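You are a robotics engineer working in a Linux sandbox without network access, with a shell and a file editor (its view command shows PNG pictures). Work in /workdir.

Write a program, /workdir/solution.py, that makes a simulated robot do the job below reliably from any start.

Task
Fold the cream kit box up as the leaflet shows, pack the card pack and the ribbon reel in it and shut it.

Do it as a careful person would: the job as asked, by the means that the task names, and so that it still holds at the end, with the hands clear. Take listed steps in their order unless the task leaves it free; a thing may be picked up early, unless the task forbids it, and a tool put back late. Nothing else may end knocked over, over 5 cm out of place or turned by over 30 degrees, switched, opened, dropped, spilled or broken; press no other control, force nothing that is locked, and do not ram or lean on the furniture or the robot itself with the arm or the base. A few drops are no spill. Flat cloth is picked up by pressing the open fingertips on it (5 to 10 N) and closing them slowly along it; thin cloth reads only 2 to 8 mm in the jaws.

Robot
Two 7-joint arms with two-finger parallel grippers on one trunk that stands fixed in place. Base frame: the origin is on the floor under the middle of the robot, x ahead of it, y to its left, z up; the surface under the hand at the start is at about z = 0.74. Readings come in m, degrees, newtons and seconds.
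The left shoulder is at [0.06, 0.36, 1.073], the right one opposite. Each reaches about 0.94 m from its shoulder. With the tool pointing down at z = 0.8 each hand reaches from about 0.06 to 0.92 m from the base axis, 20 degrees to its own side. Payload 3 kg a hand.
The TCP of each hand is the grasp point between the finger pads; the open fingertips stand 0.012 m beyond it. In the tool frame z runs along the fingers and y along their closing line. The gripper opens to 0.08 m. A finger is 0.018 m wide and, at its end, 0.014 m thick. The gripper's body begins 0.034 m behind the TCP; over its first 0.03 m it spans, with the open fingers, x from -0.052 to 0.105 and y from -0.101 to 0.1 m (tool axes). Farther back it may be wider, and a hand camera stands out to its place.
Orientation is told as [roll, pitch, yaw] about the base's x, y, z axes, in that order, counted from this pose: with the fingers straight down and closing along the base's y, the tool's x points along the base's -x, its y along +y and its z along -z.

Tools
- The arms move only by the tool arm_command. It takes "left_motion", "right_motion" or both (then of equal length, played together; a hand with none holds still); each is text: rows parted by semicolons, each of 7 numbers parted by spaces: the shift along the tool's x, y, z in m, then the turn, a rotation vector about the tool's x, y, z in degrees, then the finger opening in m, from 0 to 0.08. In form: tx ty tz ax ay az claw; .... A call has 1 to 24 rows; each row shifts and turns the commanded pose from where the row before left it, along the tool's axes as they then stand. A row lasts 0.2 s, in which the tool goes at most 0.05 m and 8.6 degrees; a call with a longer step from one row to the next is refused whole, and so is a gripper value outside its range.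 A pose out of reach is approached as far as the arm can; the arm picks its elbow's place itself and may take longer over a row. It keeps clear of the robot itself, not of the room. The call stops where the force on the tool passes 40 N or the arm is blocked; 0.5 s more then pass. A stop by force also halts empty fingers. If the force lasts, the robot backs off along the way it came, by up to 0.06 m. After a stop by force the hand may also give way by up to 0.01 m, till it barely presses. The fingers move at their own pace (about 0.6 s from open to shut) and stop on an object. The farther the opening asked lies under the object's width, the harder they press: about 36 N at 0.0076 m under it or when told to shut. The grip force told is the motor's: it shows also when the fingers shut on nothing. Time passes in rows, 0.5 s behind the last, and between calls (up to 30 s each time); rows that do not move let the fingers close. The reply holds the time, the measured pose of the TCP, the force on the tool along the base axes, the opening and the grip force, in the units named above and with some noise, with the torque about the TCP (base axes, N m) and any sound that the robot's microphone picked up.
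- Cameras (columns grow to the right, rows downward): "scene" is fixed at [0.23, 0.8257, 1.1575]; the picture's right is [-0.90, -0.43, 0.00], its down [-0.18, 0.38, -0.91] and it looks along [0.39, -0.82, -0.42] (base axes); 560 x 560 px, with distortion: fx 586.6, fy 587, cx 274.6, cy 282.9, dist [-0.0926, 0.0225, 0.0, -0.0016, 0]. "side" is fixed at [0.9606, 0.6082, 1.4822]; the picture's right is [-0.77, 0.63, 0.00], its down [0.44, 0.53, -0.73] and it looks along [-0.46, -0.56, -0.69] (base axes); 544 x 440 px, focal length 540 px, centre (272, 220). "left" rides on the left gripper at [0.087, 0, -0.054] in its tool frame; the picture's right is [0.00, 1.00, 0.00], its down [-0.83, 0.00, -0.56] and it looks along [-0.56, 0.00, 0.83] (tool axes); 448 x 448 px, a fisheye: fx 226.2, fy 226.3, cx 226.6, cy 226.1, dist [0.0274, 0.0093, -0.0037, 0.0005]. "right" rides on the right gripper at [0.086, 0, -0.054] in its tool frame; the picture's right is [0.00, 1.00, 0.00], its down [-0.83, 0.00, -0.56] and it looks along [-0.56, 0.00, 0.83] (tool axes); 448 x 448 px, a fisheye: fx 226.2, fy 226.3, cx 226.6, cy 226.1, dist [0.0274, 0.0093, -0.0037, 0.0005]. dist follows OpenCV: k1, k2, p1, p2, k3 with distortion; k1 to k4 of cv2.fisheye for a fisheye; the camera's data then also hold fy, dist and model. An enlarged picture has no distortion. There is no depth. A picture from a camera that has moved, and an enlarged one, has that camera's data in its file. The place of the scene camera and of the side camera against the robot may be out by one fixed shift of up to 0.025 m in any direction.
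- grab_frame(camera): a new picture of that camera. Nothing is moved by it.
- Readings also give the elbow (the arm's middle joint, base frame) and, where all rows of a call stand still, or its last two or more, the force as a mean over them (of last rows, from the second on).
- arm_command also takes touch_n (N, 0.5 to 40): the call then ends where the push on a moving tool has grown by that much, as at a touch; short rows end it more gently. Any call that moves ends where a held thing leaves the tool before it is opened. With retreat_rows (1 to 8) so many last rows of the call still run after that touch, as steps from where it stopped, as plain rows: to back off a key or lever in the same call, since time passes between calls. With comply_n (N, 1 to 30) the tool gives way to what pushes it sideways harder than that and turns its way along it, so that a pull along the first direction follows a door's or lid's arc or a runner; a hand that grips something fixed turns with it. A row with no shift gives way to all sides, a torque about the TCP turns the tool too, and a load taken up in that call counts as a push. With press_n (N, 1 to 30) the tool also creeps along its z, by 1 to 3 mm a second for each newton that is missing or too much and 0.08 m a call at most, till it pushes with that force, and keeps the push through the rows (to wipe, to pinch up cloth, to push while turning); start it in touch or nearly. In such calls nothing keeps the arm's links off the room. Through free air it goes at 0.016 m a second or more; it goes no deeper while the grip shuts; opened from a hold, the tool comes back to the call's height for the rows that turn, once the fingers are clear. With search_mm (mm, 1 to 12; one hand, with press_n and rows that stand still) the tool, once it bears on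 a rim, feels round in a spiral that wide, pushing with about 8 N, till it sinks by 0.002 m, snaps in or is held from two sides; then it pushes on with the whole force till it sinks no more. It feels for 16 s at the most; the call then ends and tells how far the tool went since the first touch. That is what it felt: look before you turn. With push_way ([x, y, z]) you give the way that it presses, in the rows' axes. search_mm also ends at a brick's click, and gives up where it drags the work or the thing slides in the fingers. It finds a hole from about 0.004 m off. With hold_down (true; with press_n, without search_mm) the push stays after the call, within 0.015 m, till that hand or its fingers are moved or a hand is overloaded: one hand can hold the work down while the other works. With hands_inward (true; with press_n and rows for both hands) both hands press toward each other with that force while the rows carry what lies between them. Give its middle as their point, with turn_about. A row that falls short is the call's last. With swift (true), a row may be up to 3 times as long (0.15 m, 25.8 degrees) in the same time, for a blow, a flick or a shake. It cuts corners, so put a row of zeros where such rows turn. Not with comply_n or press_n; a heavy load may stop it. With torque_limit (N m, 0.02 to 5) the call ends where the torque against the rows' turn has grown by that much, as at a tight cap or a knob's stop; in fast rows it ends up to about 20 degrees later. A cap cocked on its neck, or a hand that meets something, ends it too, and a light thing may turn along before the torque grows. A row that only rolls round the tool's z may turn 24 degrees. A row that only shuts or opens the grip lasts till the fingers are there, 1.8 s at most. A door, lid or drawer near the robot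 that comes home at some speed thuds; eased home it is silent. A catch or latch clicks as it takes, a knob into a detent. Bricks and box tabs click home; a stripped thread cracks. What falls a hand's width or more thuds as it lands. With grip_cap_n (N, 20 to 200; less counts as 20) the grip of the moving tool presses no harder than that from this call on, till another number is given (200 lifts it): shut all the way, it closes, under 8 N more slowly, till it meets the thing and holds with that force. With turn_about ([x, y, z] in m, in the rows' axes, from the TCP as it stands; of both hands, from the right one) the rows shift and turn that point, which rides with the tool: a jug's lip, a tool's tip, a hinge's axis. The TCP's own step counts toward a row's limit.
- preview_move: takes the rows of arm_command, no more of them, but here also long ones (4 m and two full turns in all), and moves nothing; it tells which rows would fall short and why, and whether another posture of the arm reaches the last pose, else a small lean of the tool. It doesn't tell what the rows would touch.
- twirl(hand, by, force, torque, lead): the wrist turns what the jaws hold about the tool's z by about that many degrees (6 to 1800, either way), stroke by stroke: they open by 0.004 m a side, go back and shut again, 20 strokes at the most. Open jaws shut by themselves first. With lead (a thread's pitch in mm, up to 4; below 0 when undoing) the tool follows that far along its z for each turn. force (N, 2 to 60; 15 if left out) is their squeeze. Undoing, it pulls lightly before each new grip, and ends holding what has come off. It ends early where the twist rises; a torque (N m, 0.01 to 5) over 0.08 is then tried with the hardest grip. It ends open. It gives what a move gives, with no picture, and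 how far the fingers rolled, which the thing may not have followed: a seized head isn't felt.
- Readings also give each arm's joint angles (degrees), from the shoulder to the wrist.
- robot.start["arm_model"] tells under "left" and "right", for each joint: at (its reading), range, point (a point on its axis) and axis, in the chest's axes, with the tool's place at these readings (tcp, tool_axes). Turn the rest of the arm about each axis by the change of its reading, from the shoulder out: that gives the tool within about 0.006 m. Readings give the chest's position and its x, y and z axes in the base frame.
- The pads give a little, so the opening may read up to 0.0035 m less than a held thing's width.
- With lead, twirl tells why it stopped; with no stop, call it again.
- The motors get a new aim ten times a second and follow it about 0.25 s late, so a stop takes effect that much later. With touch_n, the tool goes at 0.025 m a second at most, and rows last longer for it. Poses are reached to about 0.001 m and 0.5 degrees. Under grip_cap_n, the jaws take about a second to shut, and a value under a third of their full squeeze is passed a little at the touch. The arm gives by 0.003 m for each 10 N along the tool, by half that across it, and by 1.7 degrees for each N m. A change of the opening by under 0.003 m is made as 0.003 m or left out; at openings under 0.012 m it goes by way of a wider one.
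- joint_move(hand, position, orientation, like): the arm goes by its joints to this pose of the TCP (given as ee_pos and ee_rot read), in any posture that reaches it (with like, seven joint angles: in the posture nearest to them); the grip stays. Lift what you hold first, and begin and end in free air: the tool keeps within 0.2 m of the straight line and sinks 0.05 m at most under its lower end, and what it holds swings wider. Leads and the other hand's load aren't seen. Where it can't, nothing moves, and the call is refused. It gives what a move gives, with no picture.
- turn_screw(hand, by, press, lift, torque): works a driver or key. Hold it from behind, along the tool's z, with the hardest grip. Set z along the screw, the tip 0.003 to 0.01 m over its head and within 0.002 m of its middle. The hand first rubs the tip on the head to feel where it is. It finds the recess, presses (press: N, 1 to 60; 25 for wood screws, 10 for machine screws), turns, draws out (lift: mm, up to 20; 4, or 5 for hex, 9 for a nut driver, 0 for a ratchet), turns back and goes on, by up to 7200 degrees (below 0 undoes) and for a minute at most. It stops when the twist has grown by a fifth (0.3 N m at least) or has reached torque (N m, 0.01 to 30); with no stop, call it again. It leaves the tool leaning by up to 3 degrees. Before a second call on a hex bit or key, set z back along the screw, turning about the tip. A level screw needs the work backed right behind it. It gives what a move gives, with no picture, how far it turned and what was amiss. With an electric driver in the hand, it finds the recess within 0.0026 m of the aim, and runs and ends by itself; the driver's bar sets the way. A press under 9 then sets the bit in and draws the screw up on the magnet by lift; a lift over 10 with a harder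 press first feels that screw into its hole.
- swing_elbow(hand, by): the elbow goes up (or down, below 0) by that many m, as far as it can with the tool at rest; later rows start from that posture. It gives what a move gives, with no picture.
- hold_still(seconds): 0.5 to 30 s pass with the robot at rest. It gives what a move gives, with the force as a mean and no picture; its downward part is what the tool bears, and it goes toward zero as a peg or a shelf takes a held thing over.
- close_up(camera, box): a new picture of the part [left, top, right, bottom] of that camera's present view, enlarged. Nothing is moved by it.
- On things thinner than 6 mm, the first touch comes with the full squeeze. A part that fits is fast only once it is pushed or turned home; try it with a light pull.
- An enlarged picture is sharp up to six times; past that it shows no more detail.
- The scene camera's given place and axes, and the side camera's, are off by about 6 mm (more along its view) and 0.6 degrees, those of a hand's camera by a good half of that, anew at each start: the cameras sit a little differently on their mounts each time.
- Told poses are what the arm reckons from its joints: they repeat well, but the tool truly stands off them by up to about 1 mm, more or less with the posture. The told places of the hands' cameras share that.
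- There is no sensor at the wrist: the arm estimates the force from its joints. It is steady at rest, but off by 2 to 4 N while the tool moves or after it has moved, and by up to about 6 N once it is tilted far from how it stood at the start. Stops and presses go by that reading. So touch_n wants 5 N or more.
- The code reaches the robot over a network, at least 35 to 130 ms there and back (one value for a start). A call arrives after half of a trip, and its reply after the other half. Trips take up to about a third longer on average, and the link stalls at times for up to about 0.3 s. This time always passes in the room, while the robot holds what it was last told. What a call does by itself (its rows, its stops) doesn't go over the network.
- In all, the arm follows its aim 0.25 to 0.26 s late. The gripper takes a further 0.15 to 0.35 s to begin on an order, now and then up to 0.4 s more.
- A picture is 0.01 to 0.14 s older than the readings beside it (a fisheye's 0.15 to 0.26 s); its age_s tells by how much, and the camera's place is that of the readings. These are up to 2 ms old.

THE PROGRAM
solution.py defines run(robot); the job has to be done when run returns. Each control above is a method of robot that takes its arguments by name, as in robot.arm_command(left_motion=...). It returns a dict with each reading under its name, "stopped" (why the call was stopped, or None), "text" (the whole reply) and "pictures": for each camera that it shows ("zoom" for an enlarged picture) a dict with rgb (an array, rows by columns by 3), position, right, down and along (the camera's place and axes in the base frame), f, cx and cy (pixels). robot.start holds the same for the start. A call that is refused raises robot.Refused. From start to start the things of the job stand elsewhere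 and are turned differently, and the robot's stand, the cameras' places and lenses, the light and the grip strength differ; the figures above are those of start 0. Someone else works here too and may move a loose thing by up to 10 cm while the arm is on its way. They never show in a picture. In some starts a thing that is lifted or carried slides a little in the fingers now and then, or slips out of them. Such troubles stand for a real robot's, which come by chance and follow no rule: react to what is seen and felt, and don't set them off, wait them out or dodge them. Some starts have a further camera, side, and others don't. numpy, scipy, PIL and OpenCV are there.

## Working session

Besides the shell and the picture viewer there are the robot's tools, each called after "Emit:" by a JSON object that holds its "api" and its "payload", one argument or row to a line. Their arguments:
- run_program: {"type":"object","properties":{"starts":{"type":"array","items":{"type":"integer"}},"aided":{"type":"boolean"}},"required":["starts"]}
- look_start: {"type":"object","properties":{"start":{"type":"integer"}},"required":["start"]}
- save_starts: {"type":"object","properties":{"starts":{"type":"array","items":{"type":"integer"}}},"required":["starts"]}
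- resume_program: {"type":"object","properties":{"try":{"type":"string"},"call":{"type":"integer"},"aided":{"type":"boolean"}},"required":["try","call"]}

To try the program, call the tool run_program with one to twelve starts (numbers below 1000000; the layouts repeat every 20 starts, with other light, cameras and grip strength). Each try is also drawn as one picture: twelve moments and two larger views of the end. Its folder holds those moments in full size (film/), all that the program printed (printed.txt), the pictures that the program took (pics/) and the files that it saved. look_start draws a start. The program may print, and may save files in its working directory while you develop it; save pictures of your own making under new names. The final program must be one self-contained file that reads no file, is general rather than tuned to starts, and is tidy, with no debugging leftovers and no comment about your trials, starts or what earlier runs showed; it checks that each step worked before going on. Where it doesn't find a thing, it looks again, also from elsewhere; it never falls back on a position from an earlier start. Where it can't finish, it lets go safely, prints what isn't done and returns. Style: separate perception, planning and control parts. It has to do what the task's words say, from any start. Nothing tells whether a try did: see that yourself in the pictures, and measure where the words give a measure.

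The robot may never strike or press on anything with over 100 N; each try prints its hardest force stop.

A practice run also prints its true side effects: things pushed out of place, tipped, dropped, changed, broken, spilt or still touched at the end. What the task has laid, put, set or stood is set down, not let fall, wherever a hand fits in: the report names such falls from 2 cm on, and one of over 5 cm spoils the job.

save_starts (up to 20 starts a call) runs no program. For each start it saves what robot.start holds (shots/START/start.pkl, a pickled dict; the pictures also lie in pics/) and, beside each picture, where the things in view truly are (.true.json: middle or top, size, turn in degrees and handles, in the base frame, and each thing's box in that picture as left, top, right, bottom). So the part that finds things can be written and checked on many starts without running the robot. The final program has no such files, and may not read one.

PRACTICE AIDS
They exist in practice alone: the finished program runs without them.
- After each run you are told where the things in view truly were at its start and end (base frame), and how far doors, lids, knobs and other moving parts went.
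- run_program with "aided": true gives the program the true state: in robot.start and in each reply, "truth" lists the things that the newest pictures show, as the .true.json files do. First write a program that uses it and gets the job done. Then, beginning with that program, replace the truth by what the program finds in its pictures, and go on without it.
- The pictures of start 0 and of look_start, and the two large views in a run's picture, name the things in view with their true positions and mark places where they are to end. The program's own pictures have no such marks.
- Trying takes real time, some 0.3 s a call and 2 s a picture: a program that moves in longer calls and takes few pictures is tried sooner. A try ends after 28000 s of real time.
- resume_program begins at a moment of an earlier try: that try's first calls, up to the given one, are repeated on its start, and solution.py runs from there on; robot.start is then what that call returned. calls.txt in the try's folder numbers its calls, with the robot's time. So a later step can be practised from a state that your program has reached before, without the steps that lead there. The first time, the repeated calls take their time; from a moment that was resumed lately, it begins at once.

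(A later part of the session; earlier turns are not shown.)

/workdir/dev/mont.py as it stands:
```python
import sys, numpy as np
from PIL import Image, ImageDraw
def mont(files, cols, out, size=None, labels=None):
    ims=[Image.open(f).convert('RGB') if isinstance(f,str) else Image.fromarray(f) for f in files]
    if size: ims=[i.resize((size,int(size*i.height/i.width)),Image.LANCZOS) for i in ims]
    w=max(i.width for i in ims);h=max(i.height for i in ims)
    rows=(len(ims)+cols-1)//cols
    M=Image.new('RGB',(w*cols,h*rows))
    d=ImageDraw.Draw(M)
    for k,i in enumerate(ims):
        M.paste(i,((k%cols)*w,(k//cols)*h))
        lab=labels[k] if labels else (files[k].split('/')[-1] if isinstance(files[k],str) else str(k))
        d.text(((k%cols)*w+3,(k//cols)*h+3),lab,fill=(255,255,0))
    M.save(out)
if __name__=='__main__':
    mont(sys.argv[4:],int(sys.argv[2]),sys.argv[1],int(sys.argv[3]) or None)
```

View /workdir/dev/m_scene.png

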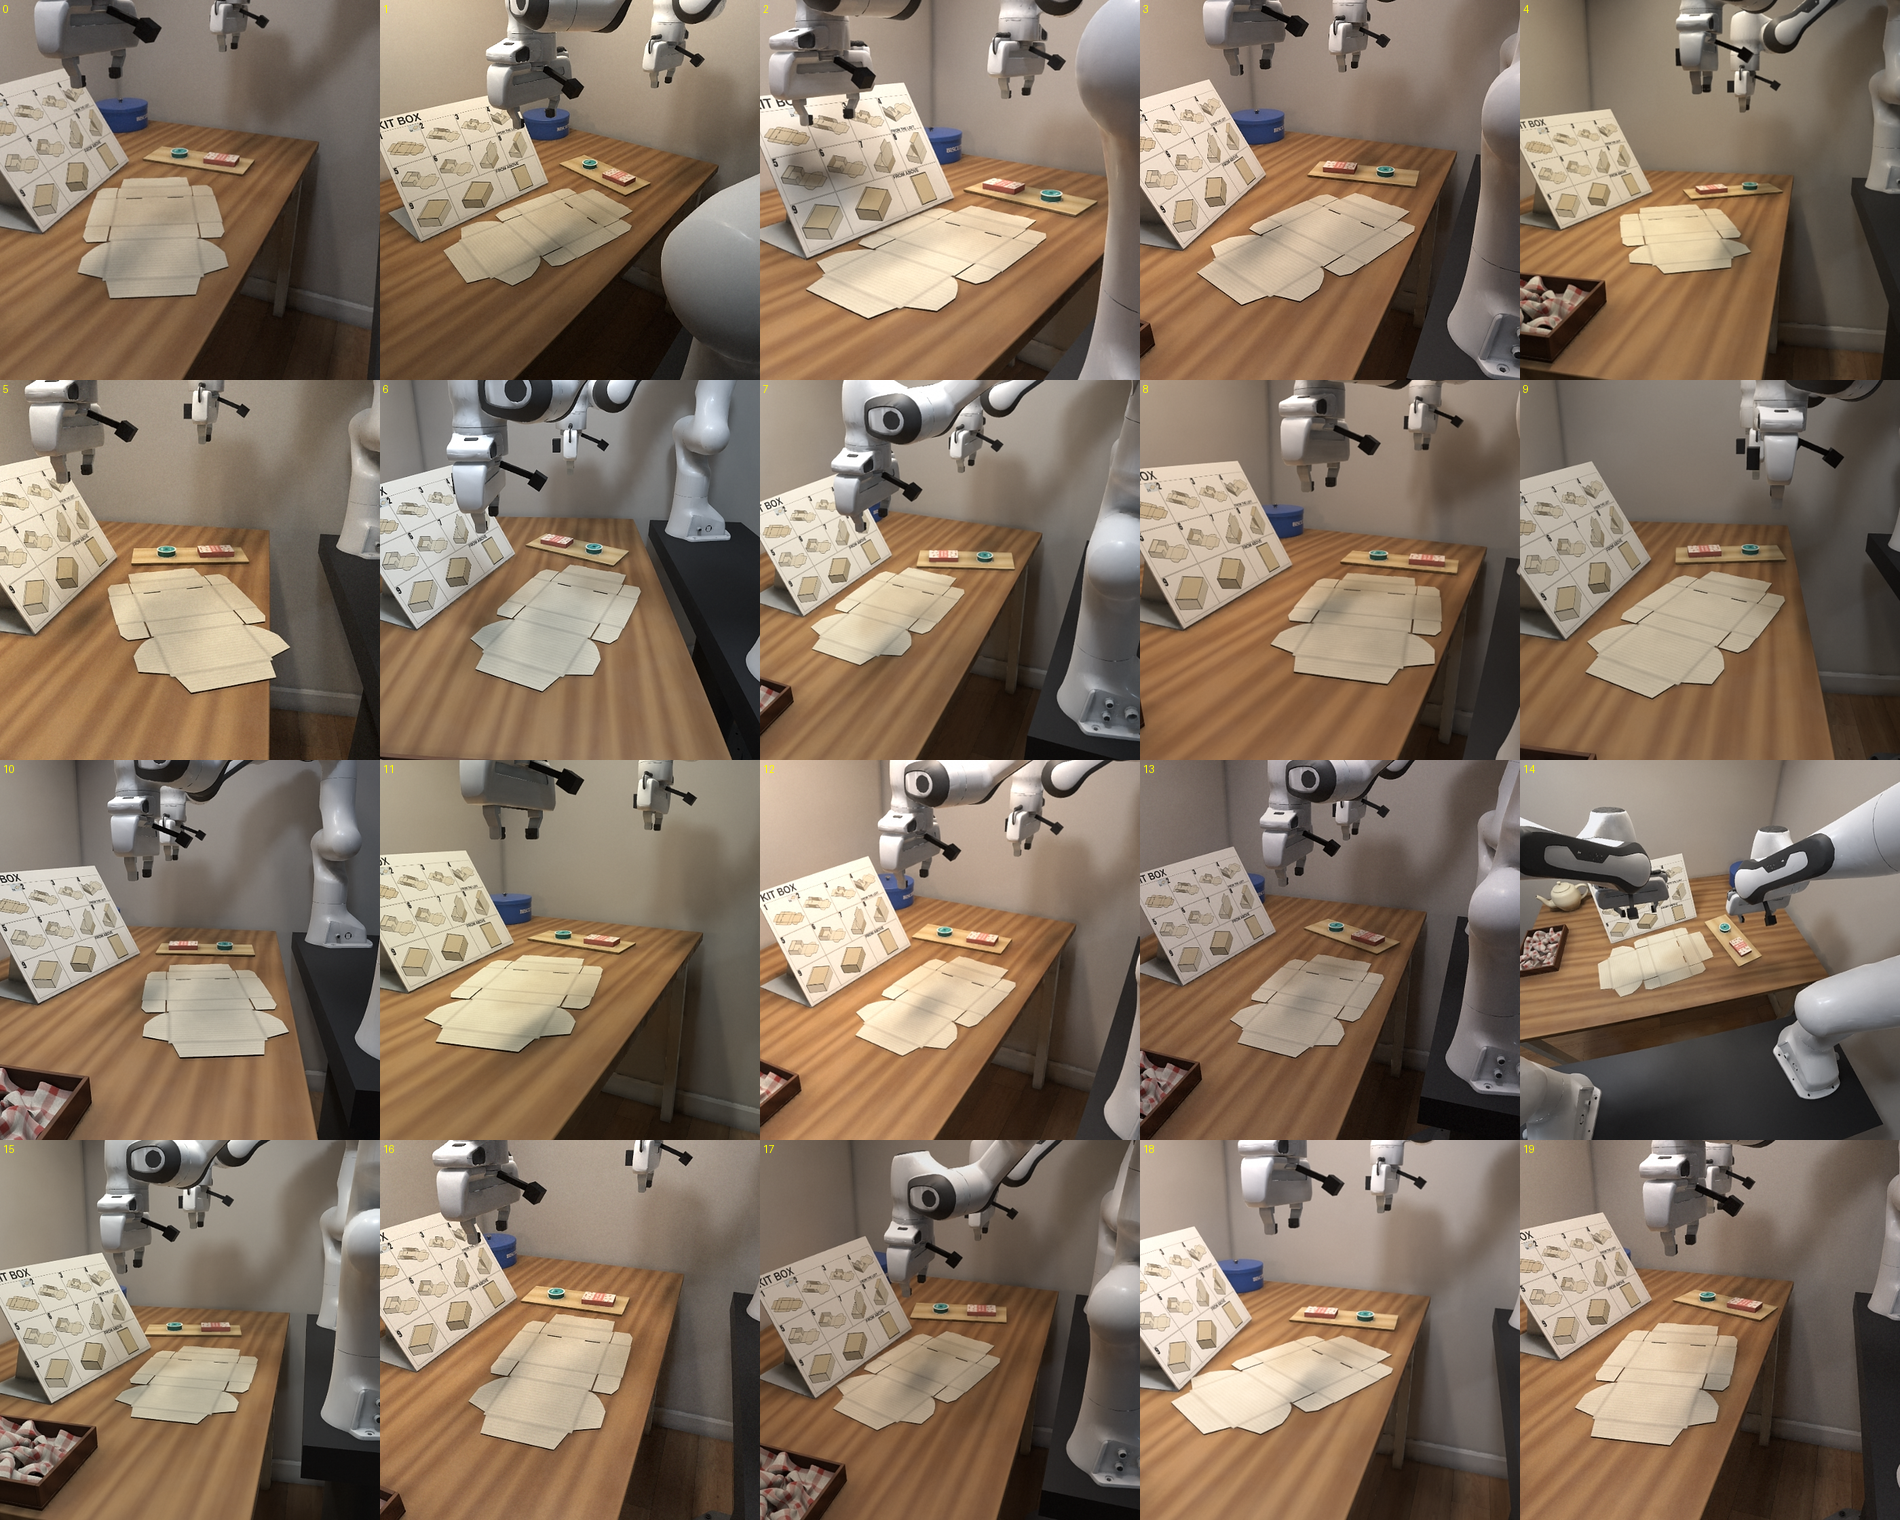

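View /workdir/dev/m_left.png

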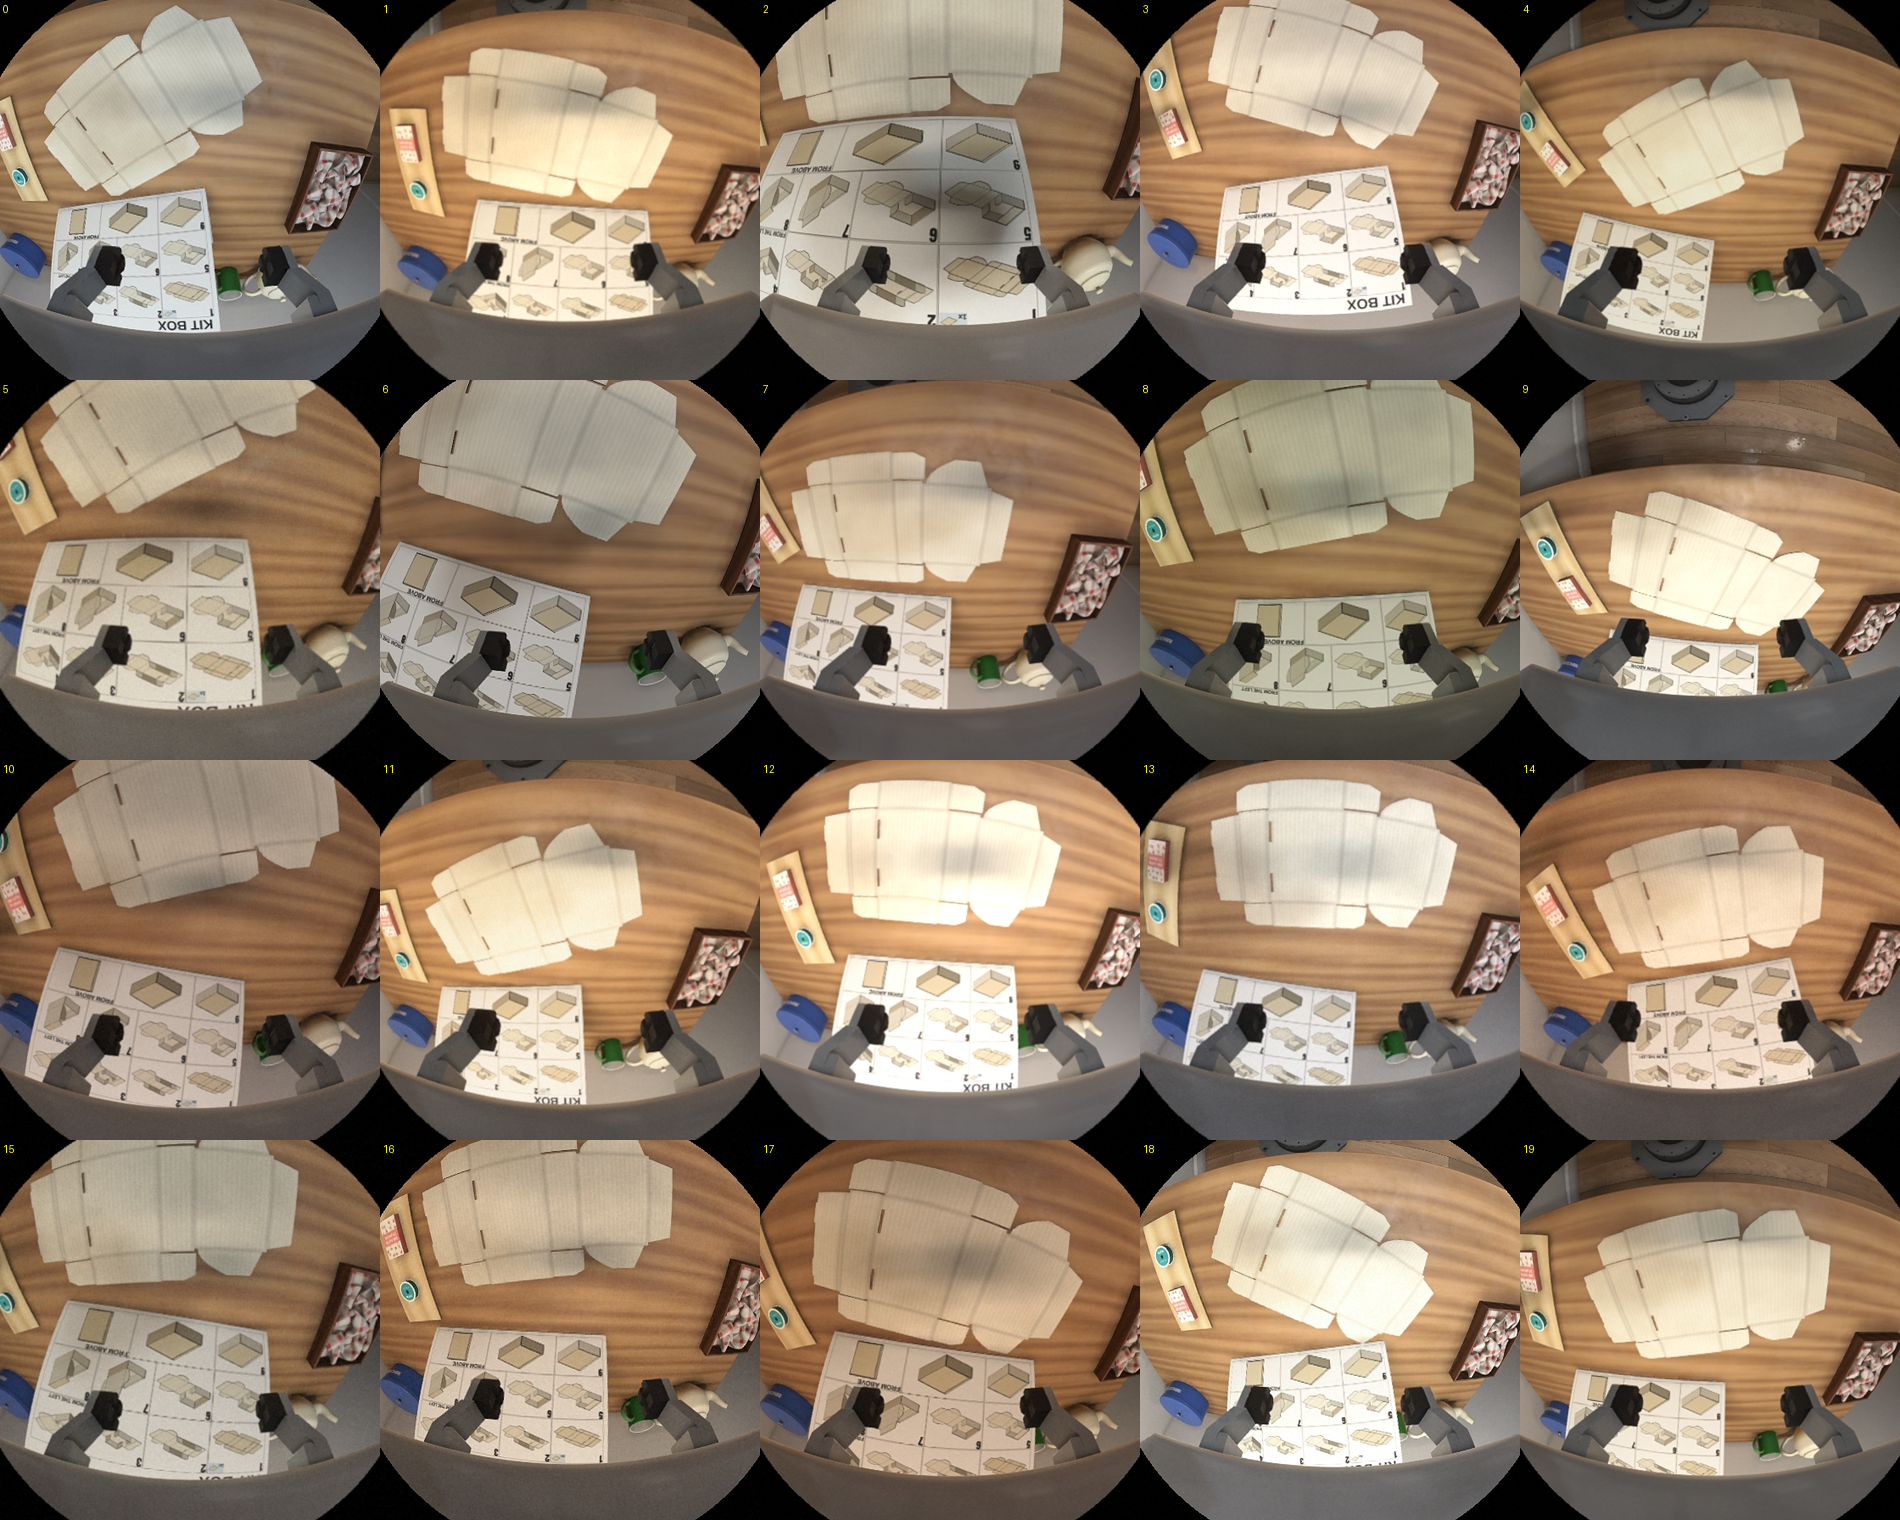

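View /workdir/dev/m_right.png

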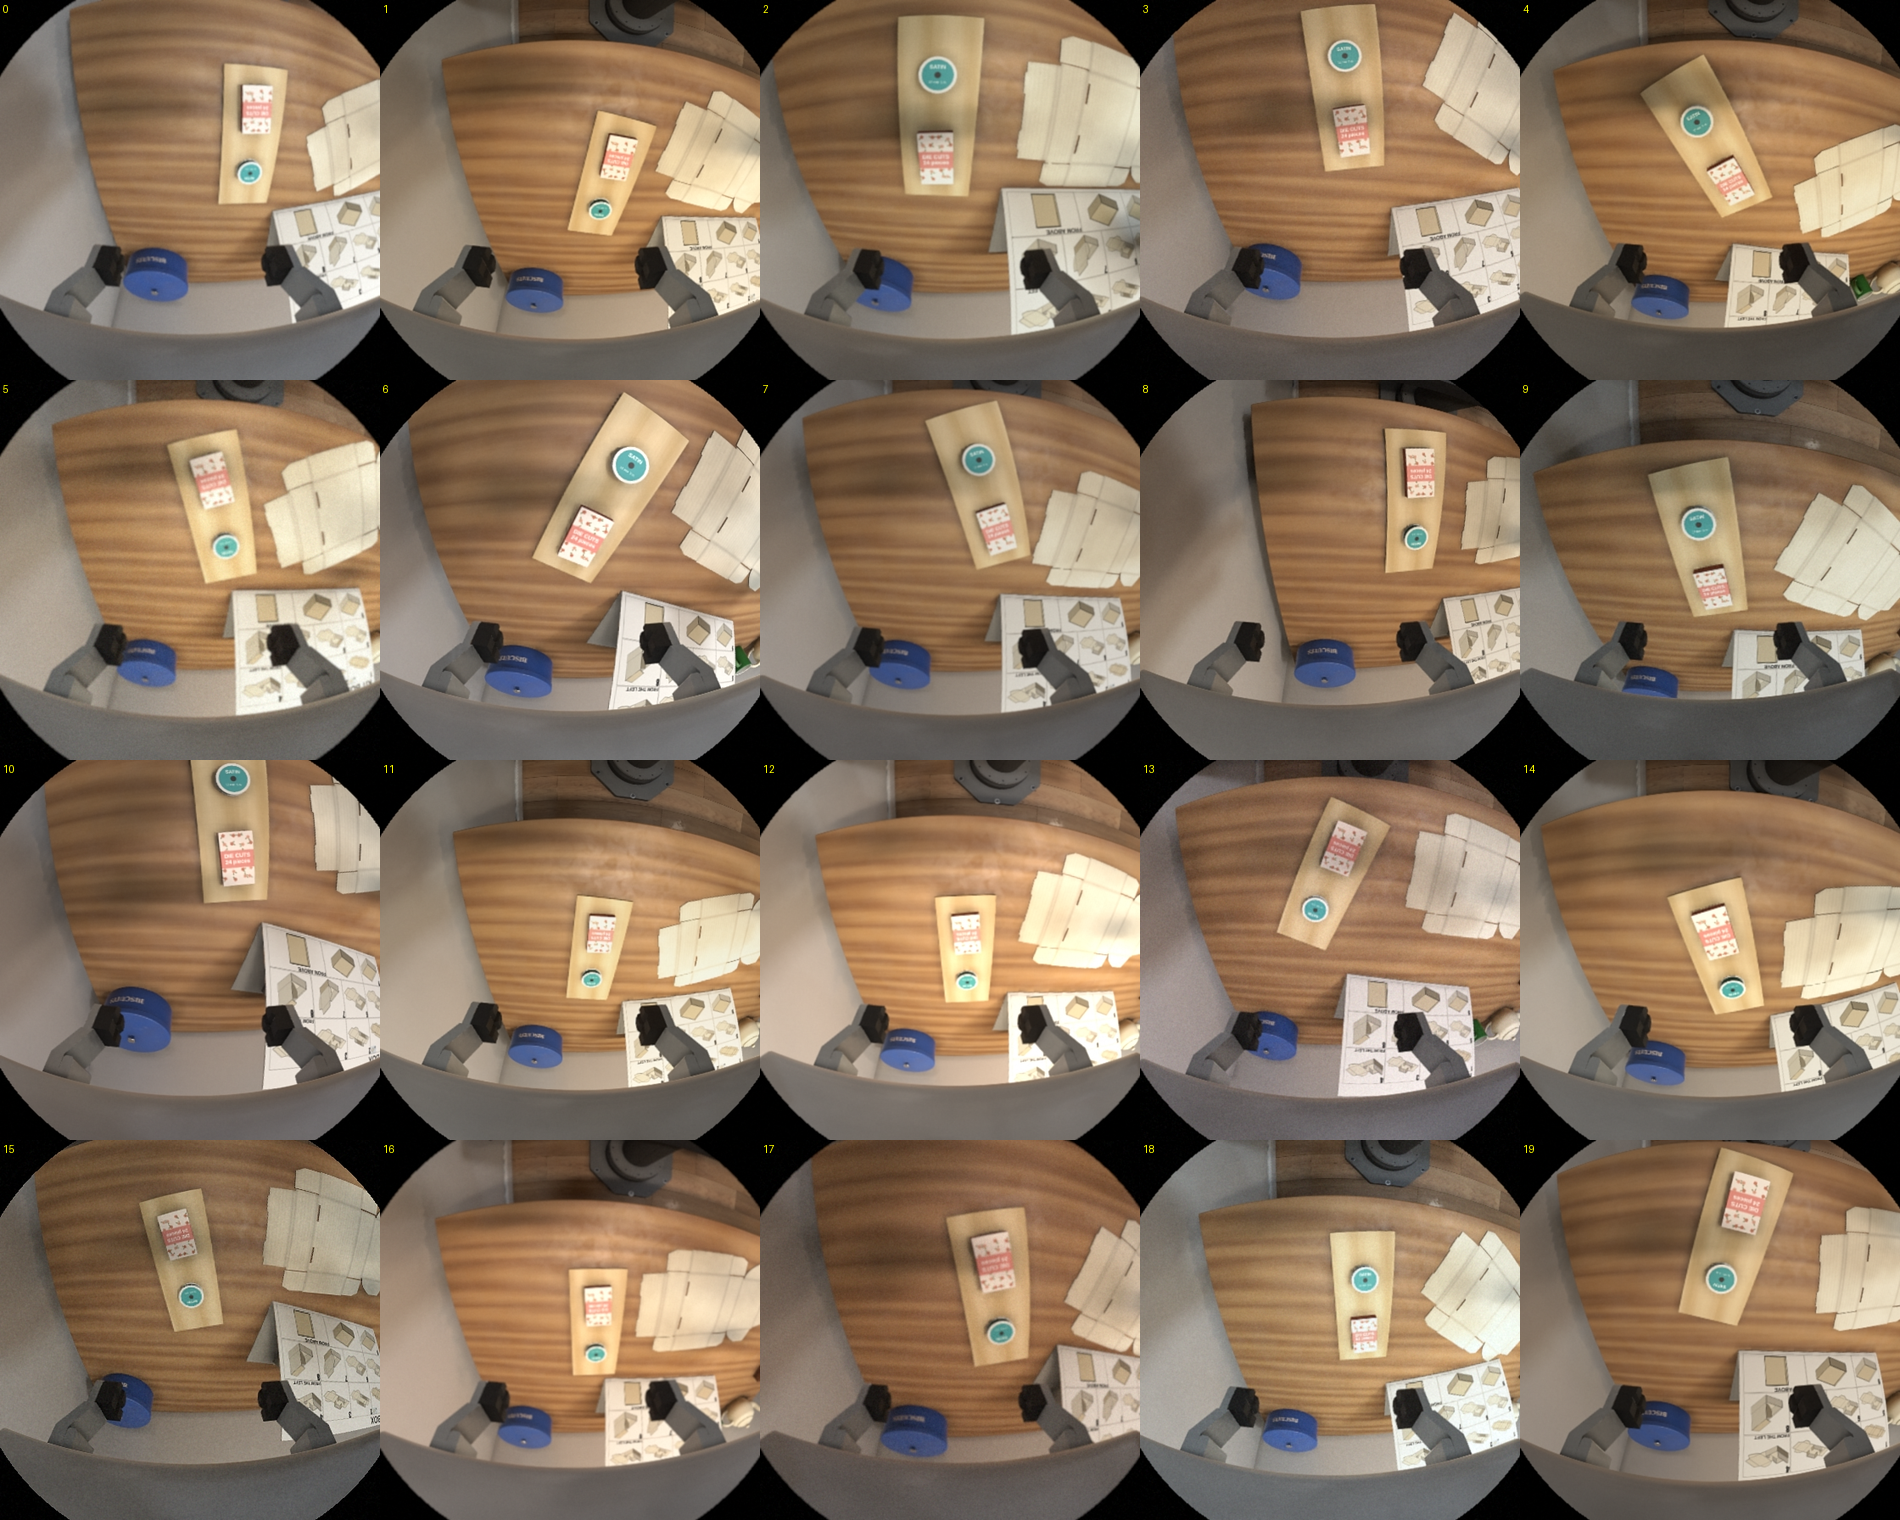

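```bash
cd /workdir; cat > solution.py <<'E'
import numpy as np, json
from PIL import Image
def run(robot):
    print(json.dumps(robot.start.get('truth')))
    for box in ([0,130,160,290],[120,130,280,290],[0,240,160,400],[120,220,280,380]):
        r=robot.close_up(camera='scene',box=box)
        print(r['text'], r['pictures']['zoom']['rgb'].shape)
    r=robot.close_up(camera='side',box=[0,200,240,440])
    r=robot.arm_command(left_motion='0.04 0 -0.03 0 0 0 0.08; 0.04 0 -0.03 0 0 0 0.08;0.04 0 -0.03 0 0 0 0.08;0.04 0 0 0 0 0 0.08;0.04 0 0 0 0 0 0.08')
    print(r['text'], list(r['pictures']), list(r))
    print(json.dumps(r.get('truth')))
    r=robot.close_up(camera='scene',box=[0,110,290,400])
    r=robot.close_up(camera='left',box=[100,60,360,320])
    print([a for a in dir(robot) if not a.startswith('_')])
E
```

```text
(no output)
```

Emit:
{"api": "run_program", "payload": {
  "starts": [2],
  "aided": true
}}

```text
start 2: the program ran to its end; ended at 2 s after 8 calls; force stops 0; side effects: none; picture: runs/002_start2/film.png
truly, at the start (base frame, m): cream kit box middle [0.471, 0.112, 0.741], turned 1.0 degrees; card pack middle [0.551, -0.203, 0.756], turned 91.0 degrees; cream kit box inside top [0.471, 0.114, 0.743], turned 1.0 degrees; ribbon reel middle [0.421, -0.198, 0.756], turned 88.0 degrees; leaflet middle [0.712, 0.125, 0.873], turned -90.0 degrees; cream kit box right back ear middle [0.583, 0.206, 0.741], turned to 0.0 degrees (shut 90.0, open 0.0); goods board middle [0.481, -0.2, 0.744], turned 88.0 degrees; cream kit box right lid wing middle [0.571, 0.298, 0.741], turned to 0.0 degrees (shut 90.0, open 0.0); cream kit box right side middle [0.584, 0.114, 0.741], turned to -0.0 degrees (shut 90.0, open 0.0);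 cream kit box inner wall middle [0.472, -0.04, 0.741], turned to -0.0 degrees (shut 90.0, open 0.0); cream kit box back wall middle [0.47, 0.206, 0.741], turned to -0.0 degrees (shut 90.0, open 0.0); cream kit box lid middle [0.469, 0.294, 0.741], turned to -0.0 degrees (shut 90.0, open 0.0); cream kit box wall top middle [0.472, -0.011, 0.741], turned to -0.0 degrees (shut 90.0, open 0.0); cream kit box front wall middle [0.472, 0.019, 0.741], turned to -0.0 degrees (shut 90.0, open 0.0); cream kit box lid flap middle [0.468, 0.377, 0.741], turned to 0.0 degrees (shut 90.0, open 0.0); cream kit box right front ear middle [0.585, 0.021, 0.741], turned to -0.0 degrees (shut 90.0, open 0.0)
truly, at the end (base frame, m): cream kit box middle [0.471, 0.112, 0.741], turned 1.0 degrees; card pack middle [0.551, -0.203, 0.756], turned 91.0 degrees; cream kit box inside top [0.471, 0.114, 0.743], turned 1.0 degrees; ribbon reel middle [0.421, -0.198, 0.756], turned 88.0 degrees; goods board middle [0.481, -0.2, 0.744], turned 88.0 degrees; cream kit box inner wall middle [0.472, -0.04, 0.741], turned to -0.0 degrees (shut 90.0, open 0.0); cream kit box wall top middle [0.472, -0.011, 0.741], turned to -0.0 degrees (shut 90.0, open 0.0); cream kit box front wall middle [0.472, 0.019, 0.741], turned to -0.0 degrees (shut 90.0, open 0.0); cream kit box back wall middle [0.47, 0.206, 0.741], turned to -0.0 degrees (shut 90.0, open 0.0); cream kit box lid middle [0.469, 0.294, 0.741], turned to -0.0 degrees (shut 90.0, open 0.0); cream kit box right front ear middle [0.585, 0.021, 0.741], turned to -0.0 degrees (shut 90.0, open 0.0); cream kit box left lid wing middle [0.367, 0.296, 0.741], turned to 0.0 degrees (shut 90.0, open 0.0); cream kit box left back ear middle [0.357,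 0.204, 0.741], turned to 0.0 degrees (shut 90.0, open 0.0); cream kit box right lid wing middle [0.571, 0.298, 0.741], turned to 0.0 degrees (shut 90.0, open 0.0); cream kit box right back ear middle [0.583, 0.206, 0.741], turned to 0.0 degrees (shut 90.0, open 0.0); cream kit box lid flap middle [0.468, 0.377, 0.741], turned to 0.0 degrees (shut 90.0, open 0.0)
truly, parts that move: cream kit box right back ear turns from 90 (shut) to 0 (open) degrees: 0 at the start, 0 to 0 on the way, 0 at the end; cream kit box right lid wing turns from 90 (shut) to 0 (open) degrees: 0 at the start, 0 to 0 on the way, 0 at the end; cream kit box right side turns from 90 (shut) to 0 (open) degrees: -0 at the start, -0 to -0 on the way, -0 at the end; cream kit box inner wall turns from 90 (shut) to 0 (open) degrees: -0 at the start, -0 to -0 on the way, -0 at the end; cream kit box back wall turns from 90 (shut) to 0 (open) degrees: -0 at the start, -0 to -0 on the way, -0 at the end; cream kit box lid turns from 90 (shut) to 0 (open) degrees: -0 at the start, -0 to -0 on the way, -0 at the end; cream kit box wall top turns from 90 (shut) to 0 (open) degrees: -0 at the start, -0 to -0 on the way, -0 at the end; cream kit box front wall turns from 90 (shut) to 0 (open) degrees: -0 at the start, -0 to -0 on the way, -0 at the end
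"foot_top_z": [0.748, 0.764]}, {"name": "goods board", "centre": [0.481, -0.2, 0.744], "size": [0.12, 0.3, 0.008], "yaw": 88.0, "tilt": 0, "foot_top_z": [0.74, 0.748]}, {"name": "cream kit box inner wall", "centre": [0.472, -0.04, 0.741], "handles": [[0.473, -0.058, 0.741]], "moves": "turns", "axis": [-1.0, -0.01, 0.0], "pivot": [0.472, -0.014, 0.741], "now": -0.0, "shut_open": [90.0, 0.0]}, {"name": "cream kit box wall top", "centre": [0.472, -0.011, 0.741], "moves": "turns", "axis": [-1.0, -0.01, 0.0], "pivot": [0.472, -0.007, 0.741], "now": -0.0, "shut_open": [90.0, 0.0]}, {"name": "cream kit box front wall", "centre": [0.472, 0.019, 0.741], "moves": "turns", "axis": [-1.0, -0.01, 0.0], "pivot": [0.472, 0.046, 0.741], "now": -0.0, "shut_open": [90.0, 0.0]}, {"name": "cream kit box back wall", "centre": [0.47, 0.206, 0.741], "moves": "turns", "axis": [1.0, 0.01, 0.0], "pivot": [0.47, 0.179, 0.741], "now": -0.0, "shut_open": [90.0, 0.0]}, {"name": "cream kit box lid", "centre": [0.469, 0.294, 0.741], "moves": "turns", "axis": [1.0, 0.01, 0.0], "pivot": [0.47, 0.232, 0.741], "now": -0.0, "shut_open": [90.0, 0.0]}, {"name": "cream kit box right front ear", "centre": [0.585, 0.021, 0.741], "handles": [[0.581, -0.002, 0.741]], "moves": "turns", "axis": [-1.0, -0.01, 0.0], "pivot": [0.585, 0.05, 0.741], "now": -0.0, "shut_open": [90.0, 0.0]}, {"name": "cream kit box left lid wing", "centre": [0.367, 0.296, 0.741], "handles": [[0.35, 0.308, 0.741]], "moves": "turns", "axis": [-0.01, 1.0, 0.0], "pivot": [0.387, 0.293, 0.741], "now": 0.0, "shut_open": [90.0, 0.0]}, {"name": "cream kit box left back ear", "centre": [0.357, 0.204, 0.741], "handles": [[0.367, 0.227, 0.741]], "moves": "turns", "axis": [1.0, 0.01, 0.0], "pivot": [0.357, 0.175, 0.741], "now": 0.0, "shut_open": [90.0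, 0.0]}, {"name": "cream kit box right lid wing", "centre": [0.571, 0.298, 0.741], "handles": [[0.588, 0.311, 0.741]], "moves": "turns", "axis": [0.01, -1.0, 0.0], "pivot": [0.551, 0.295, 0.741], "now": 0.0, "shut_open": [90.0, 0.0]}, {"name": "cream kit box right back ear", "centre": [0.583, 0.206, 0.741], "handles": [[0.579, 0.229, 0.741]], "moves": "turns", "axis": [1.0, 0.01, 0.0], "pivot": [0.584, 0.177, 0.741], "now": 0.0, "shut_open": [90.0, 0.0]}, {"name": "cream kit box lid flap", "centre": [0.468, 0.377, 0.741], "handles": [[0.468, 0.392, 0.741]], "moves": "turns", "axis": [1.0, 0.01, 0.0], "pivot": [0.468, 0.355, 0.741], "now": 0.0, "shut_open": [90.0, 0.0]}]
['Refused', 'start']
```

```bash
cd /workdir; ls -R runs; cat runs/002_start2/calls.txt; cut -c1-1500 runs/002_start2/printed.txt | head -80
```

```text
runs:
002_start2

runs/002_start2:
calls.txt
film
film.png
pics
printed.txt
solution.py

runs/002_start2/film:
00_0s.png
01_0s.png
02_0s.png
03_0s.png
04_0s.png
05_0s.png
06_2s.png
07_2s.png
08_2s.png
09_2s.png
10_2s.png
11_2s.png

runs/002_start2/pics:
000_left.json
000_left.png
000_right.json
000_right.png
000_scene.json
000_scene.png
000_side.json
000_side.png
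001_zoom.json
001_zoom.png
002_zoom.json
002_zoom.png
003_zoom.json
003_zoom.png
004_zoom.json
004_zoom.png
005_zoom.json
005_zoom.png
007_zoom.json
007_zoom.png
008_zoom.json
008_zoom.png
1 0.1 s close_up
2 0.2 s close_up
3 0.3 s close_up
4 0.5 s close_up
5 0.6 s close_up
6 2.2 s arm_command
7 2.3 s close_up
8 2.4 s close_up
[{"name": "cream kit box", "centre": [0.471, 0.112, 0.741], "size": [0.173, 0.133, 0.003], "yaw": 1.0, "tilt": 0, "foot_top_z": [0.74, 0.743]}, {"name": "card pack", "centre": [0.551, -0.203, 0.756], "size": [0.055, 0.09, 0.016], "yaw": 91.0, "tilt": 0, "foot_top_z": [0.748, 0.764]}, {"name": "cream kit box inside", "top": [0.471, 0.114, 0.743], "size": [0.146, 0.096], "yaw": 1.0}, {"name": "ribbon reel", "centre": [0.421, -0.198, 0.756], "size": [0.052, 0.052, 0.016], "yaw": 88.0, "tilt": 0, "foot_top_z": [0.748, 0.764]}, {"name": "leaflet", "centre": [0.712, 0.125, 0.873], "size": [0.42, 0.193, 0.265], "yaw": -90.0, "tilt": 0, "foot_top_z": [0.74, 1.005]}, {"name": "cream kit box right back ear", "centre": [0.583, 0.206, 0.741], "handles": [[0.579, 0.229, 0.741]], "moves": "turns", "axis": [1.0, 0.01, 0.0], "pivot": [0.584, 0.177, 0.741], "now": 0.0, "shut_open": [90.0, 0.0]}, {"name": "goods board", "centre": [0.481, -0.2, 0.744], "size": [0.12, 0.3, 0.008], "yaw": 88.0, "tilt": 0, "foot_top_z": [0.74, 0.748]}, {"name": "cream kit box right lid wing", "centre": [0.571, 0.298, 0.741], "handles": [[0.588, 0.311, 0.741]], "moves": "turns", "axis": [0.01, -1.0, 0.0], "pivot": [0.551, 0.295, 0.741], "now": 0.0, "shut_open": [90.0, 0.0]}, {"name": "cream kit box right side", "centre": [0.584, 0.114, 0.741], "moves": "turns", "axis": [0.01, -1.0, 0.0], "pivot": [0.557, 0.113, 0.741], "now": -0.0, "shut_open": [90.0, 0.0]}, {"name": "cream kit box inner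 wall", "centre": [0.472, -0
3.40 times; it has an f, cx and cy of its own (560, 560, 3)
3.47 times; it has an f, cx and cy of its own (560, 560, 3)
3.41 times; it has an f, cx and cy of its own (560, 560, 3)
3.48 times; it has an f, cx and cy of its own (560, 560, 3)
t: 2.2
left_ee_pos: [0.4496, 0.2399, 1.0631]
left_ee_rot: [0.0, -0.3, 0.0]
left_ft_force: [0.2, -1.4, -0.9]
left_ft_torque: [0.23, 0.13, -0.15]
left_finger_gap: 0.08
left_gripper_force: 0.1
left_joint angles: [9.6, -24.3, 7.2, 144.8, 3.4, 59.1, 14.4]
left_elbow: [0.004, 0.3588, 1.3951]
right_ee_pos: [0.5104, -0.1785, 0.9905]
right_ee_rot: [0.0, 0.1, 0.1]
right_ft_force: [0.3, 0.2, -0.6]
right_ft_torque: [-0.03, 0.07, 0.06]
right_finger_gap: 0.08
right_gripper_force: 0.1
right_joint angles: [17.0, -4.4, 4.9, 136.6, 0.5, 47.8, 21.5]
right_elbow: [0.1129, -0.3361, 1.394]
left joints allow a turn about the tool's z of: [270.0, -150.0]
chest position: [0.0001, 0.0001, 1.073]
chest axes: [[1.0, 0.0001, -0.0002], [-0.0001, 1.0, 0.0], [0.0002, 0.0, 1.0]] [] ['stopped', 'text', 't', 'left_ee_pos', 'left_ee_rot', 'left_ft_force', 'left_ft_torque', 'left_finger_gap', 'left_gripper_force', 'left_joint angles', 'left_elbow', 'right_ee_pos', 'right_ee_rot', 'right_ft_force', 'right_ft_torque', 'right_finger_gap', 'right_gripper_force', 'right_joint angles', 'right_elbow', "left joints allow a turn about the tool's z of", 'chest position', 'chest axes', 'truth', 'pictures']
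[{"name": "cream kit box", "centre": [0.471, 0.112, 0.741], "size": [0.173, 0.133, 0.003], "yaw": 1.0, "tilt": 0, "foot_top_z": [0.74, 0.743]}, {"name": "card pack", "centre": [0.551, -0.203, 0.756], "size": [0.055, 0.09, 0.016], "yaw": 91.0, "tilt": 0, "foot_top_z": [0.748, 0.764]}, {"name": "cream kit box inside", "top": [0.471, 0.114, 0.743], "size": [0.146, 0.096], "yaw": 1.0}, {"name": "ribbon reel", "centre": [0.421, -0.198, 0.756], "size": [0.052, 0.052, 0.016], "yaw": 88.0, "tilt": 0, "foot_top_z": [0.748, 0.764]}, {"name": "goods board", "centre": [0.481, -0.2, 0.744], "size": [0.12, 0.3, 0.008], "yaw": 88.0, "tilt": 0, "foot_top_z": [0.74, 0.748]}, {"name": "cream kit box inner wall", "centre": [0.472, -0.04, 0.741], "handles": [[0.473, -0.058, 0.741]], "moves": "turns", "axis": [-1.0, -0.01, 0.0], "pivot": [0.472, -0.014, 0.741], "now": -0.0, "shut_open": [90.0, 0.0]}, {"name": "cream kit box wall top", "centre": [0.472, -0.011, 0.741], "moves": "turns", "axis": [-1.0, -0.01, 0.0], "pivot": [0.472, -0.007, 0.741], "now": -0.0, "shut_open": [90.0, 0.0]}, {"name": "cream kit box front wall", "centre": [0.472, 0.019, 0.741], "moves": "turns", "axis": [-1.0, -0.01, 0.0], "pivot": [0.472, 0.046, 0.741], "now": -0.0, "shut_open": [90.0, 0.0]}, {"name": "cream kit box back wall", "centre": [0.47, 0.206, 0.741], "moves": "turns", "axis": [1.0, 0.01, 0.0], "pivot": [0.47, 0.179, 0.741], "now": -0.0, "shut_open": [90.0, 0.0]}, {"name": "cream kit box lid", "centre": [0.469, 
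['Refused', 'start']
```

```bash
cd /workdir; python3 dev/mont.py dev/m.png 2 0 runs/002_start2/pics/00[1-4]_zoom.png;  python3 dev/mont.py dev/m2.png 2 900 runs/002_start2/pics/00[78]_zoom.png; cat runs/002_start2/pics/008_zoom.json
```

```text
{"position": [0.3638, 0.2412, 1.1171], "right": [-0.0011, 1.0, -0.0011], "down": [0.8256, 0.0015, 0.5643], "along": [0.5643, -0.0004, -0.8256], "f": 283.7, "cx": 216.2, "cy": 297.7, "age_s": 0.218}
```

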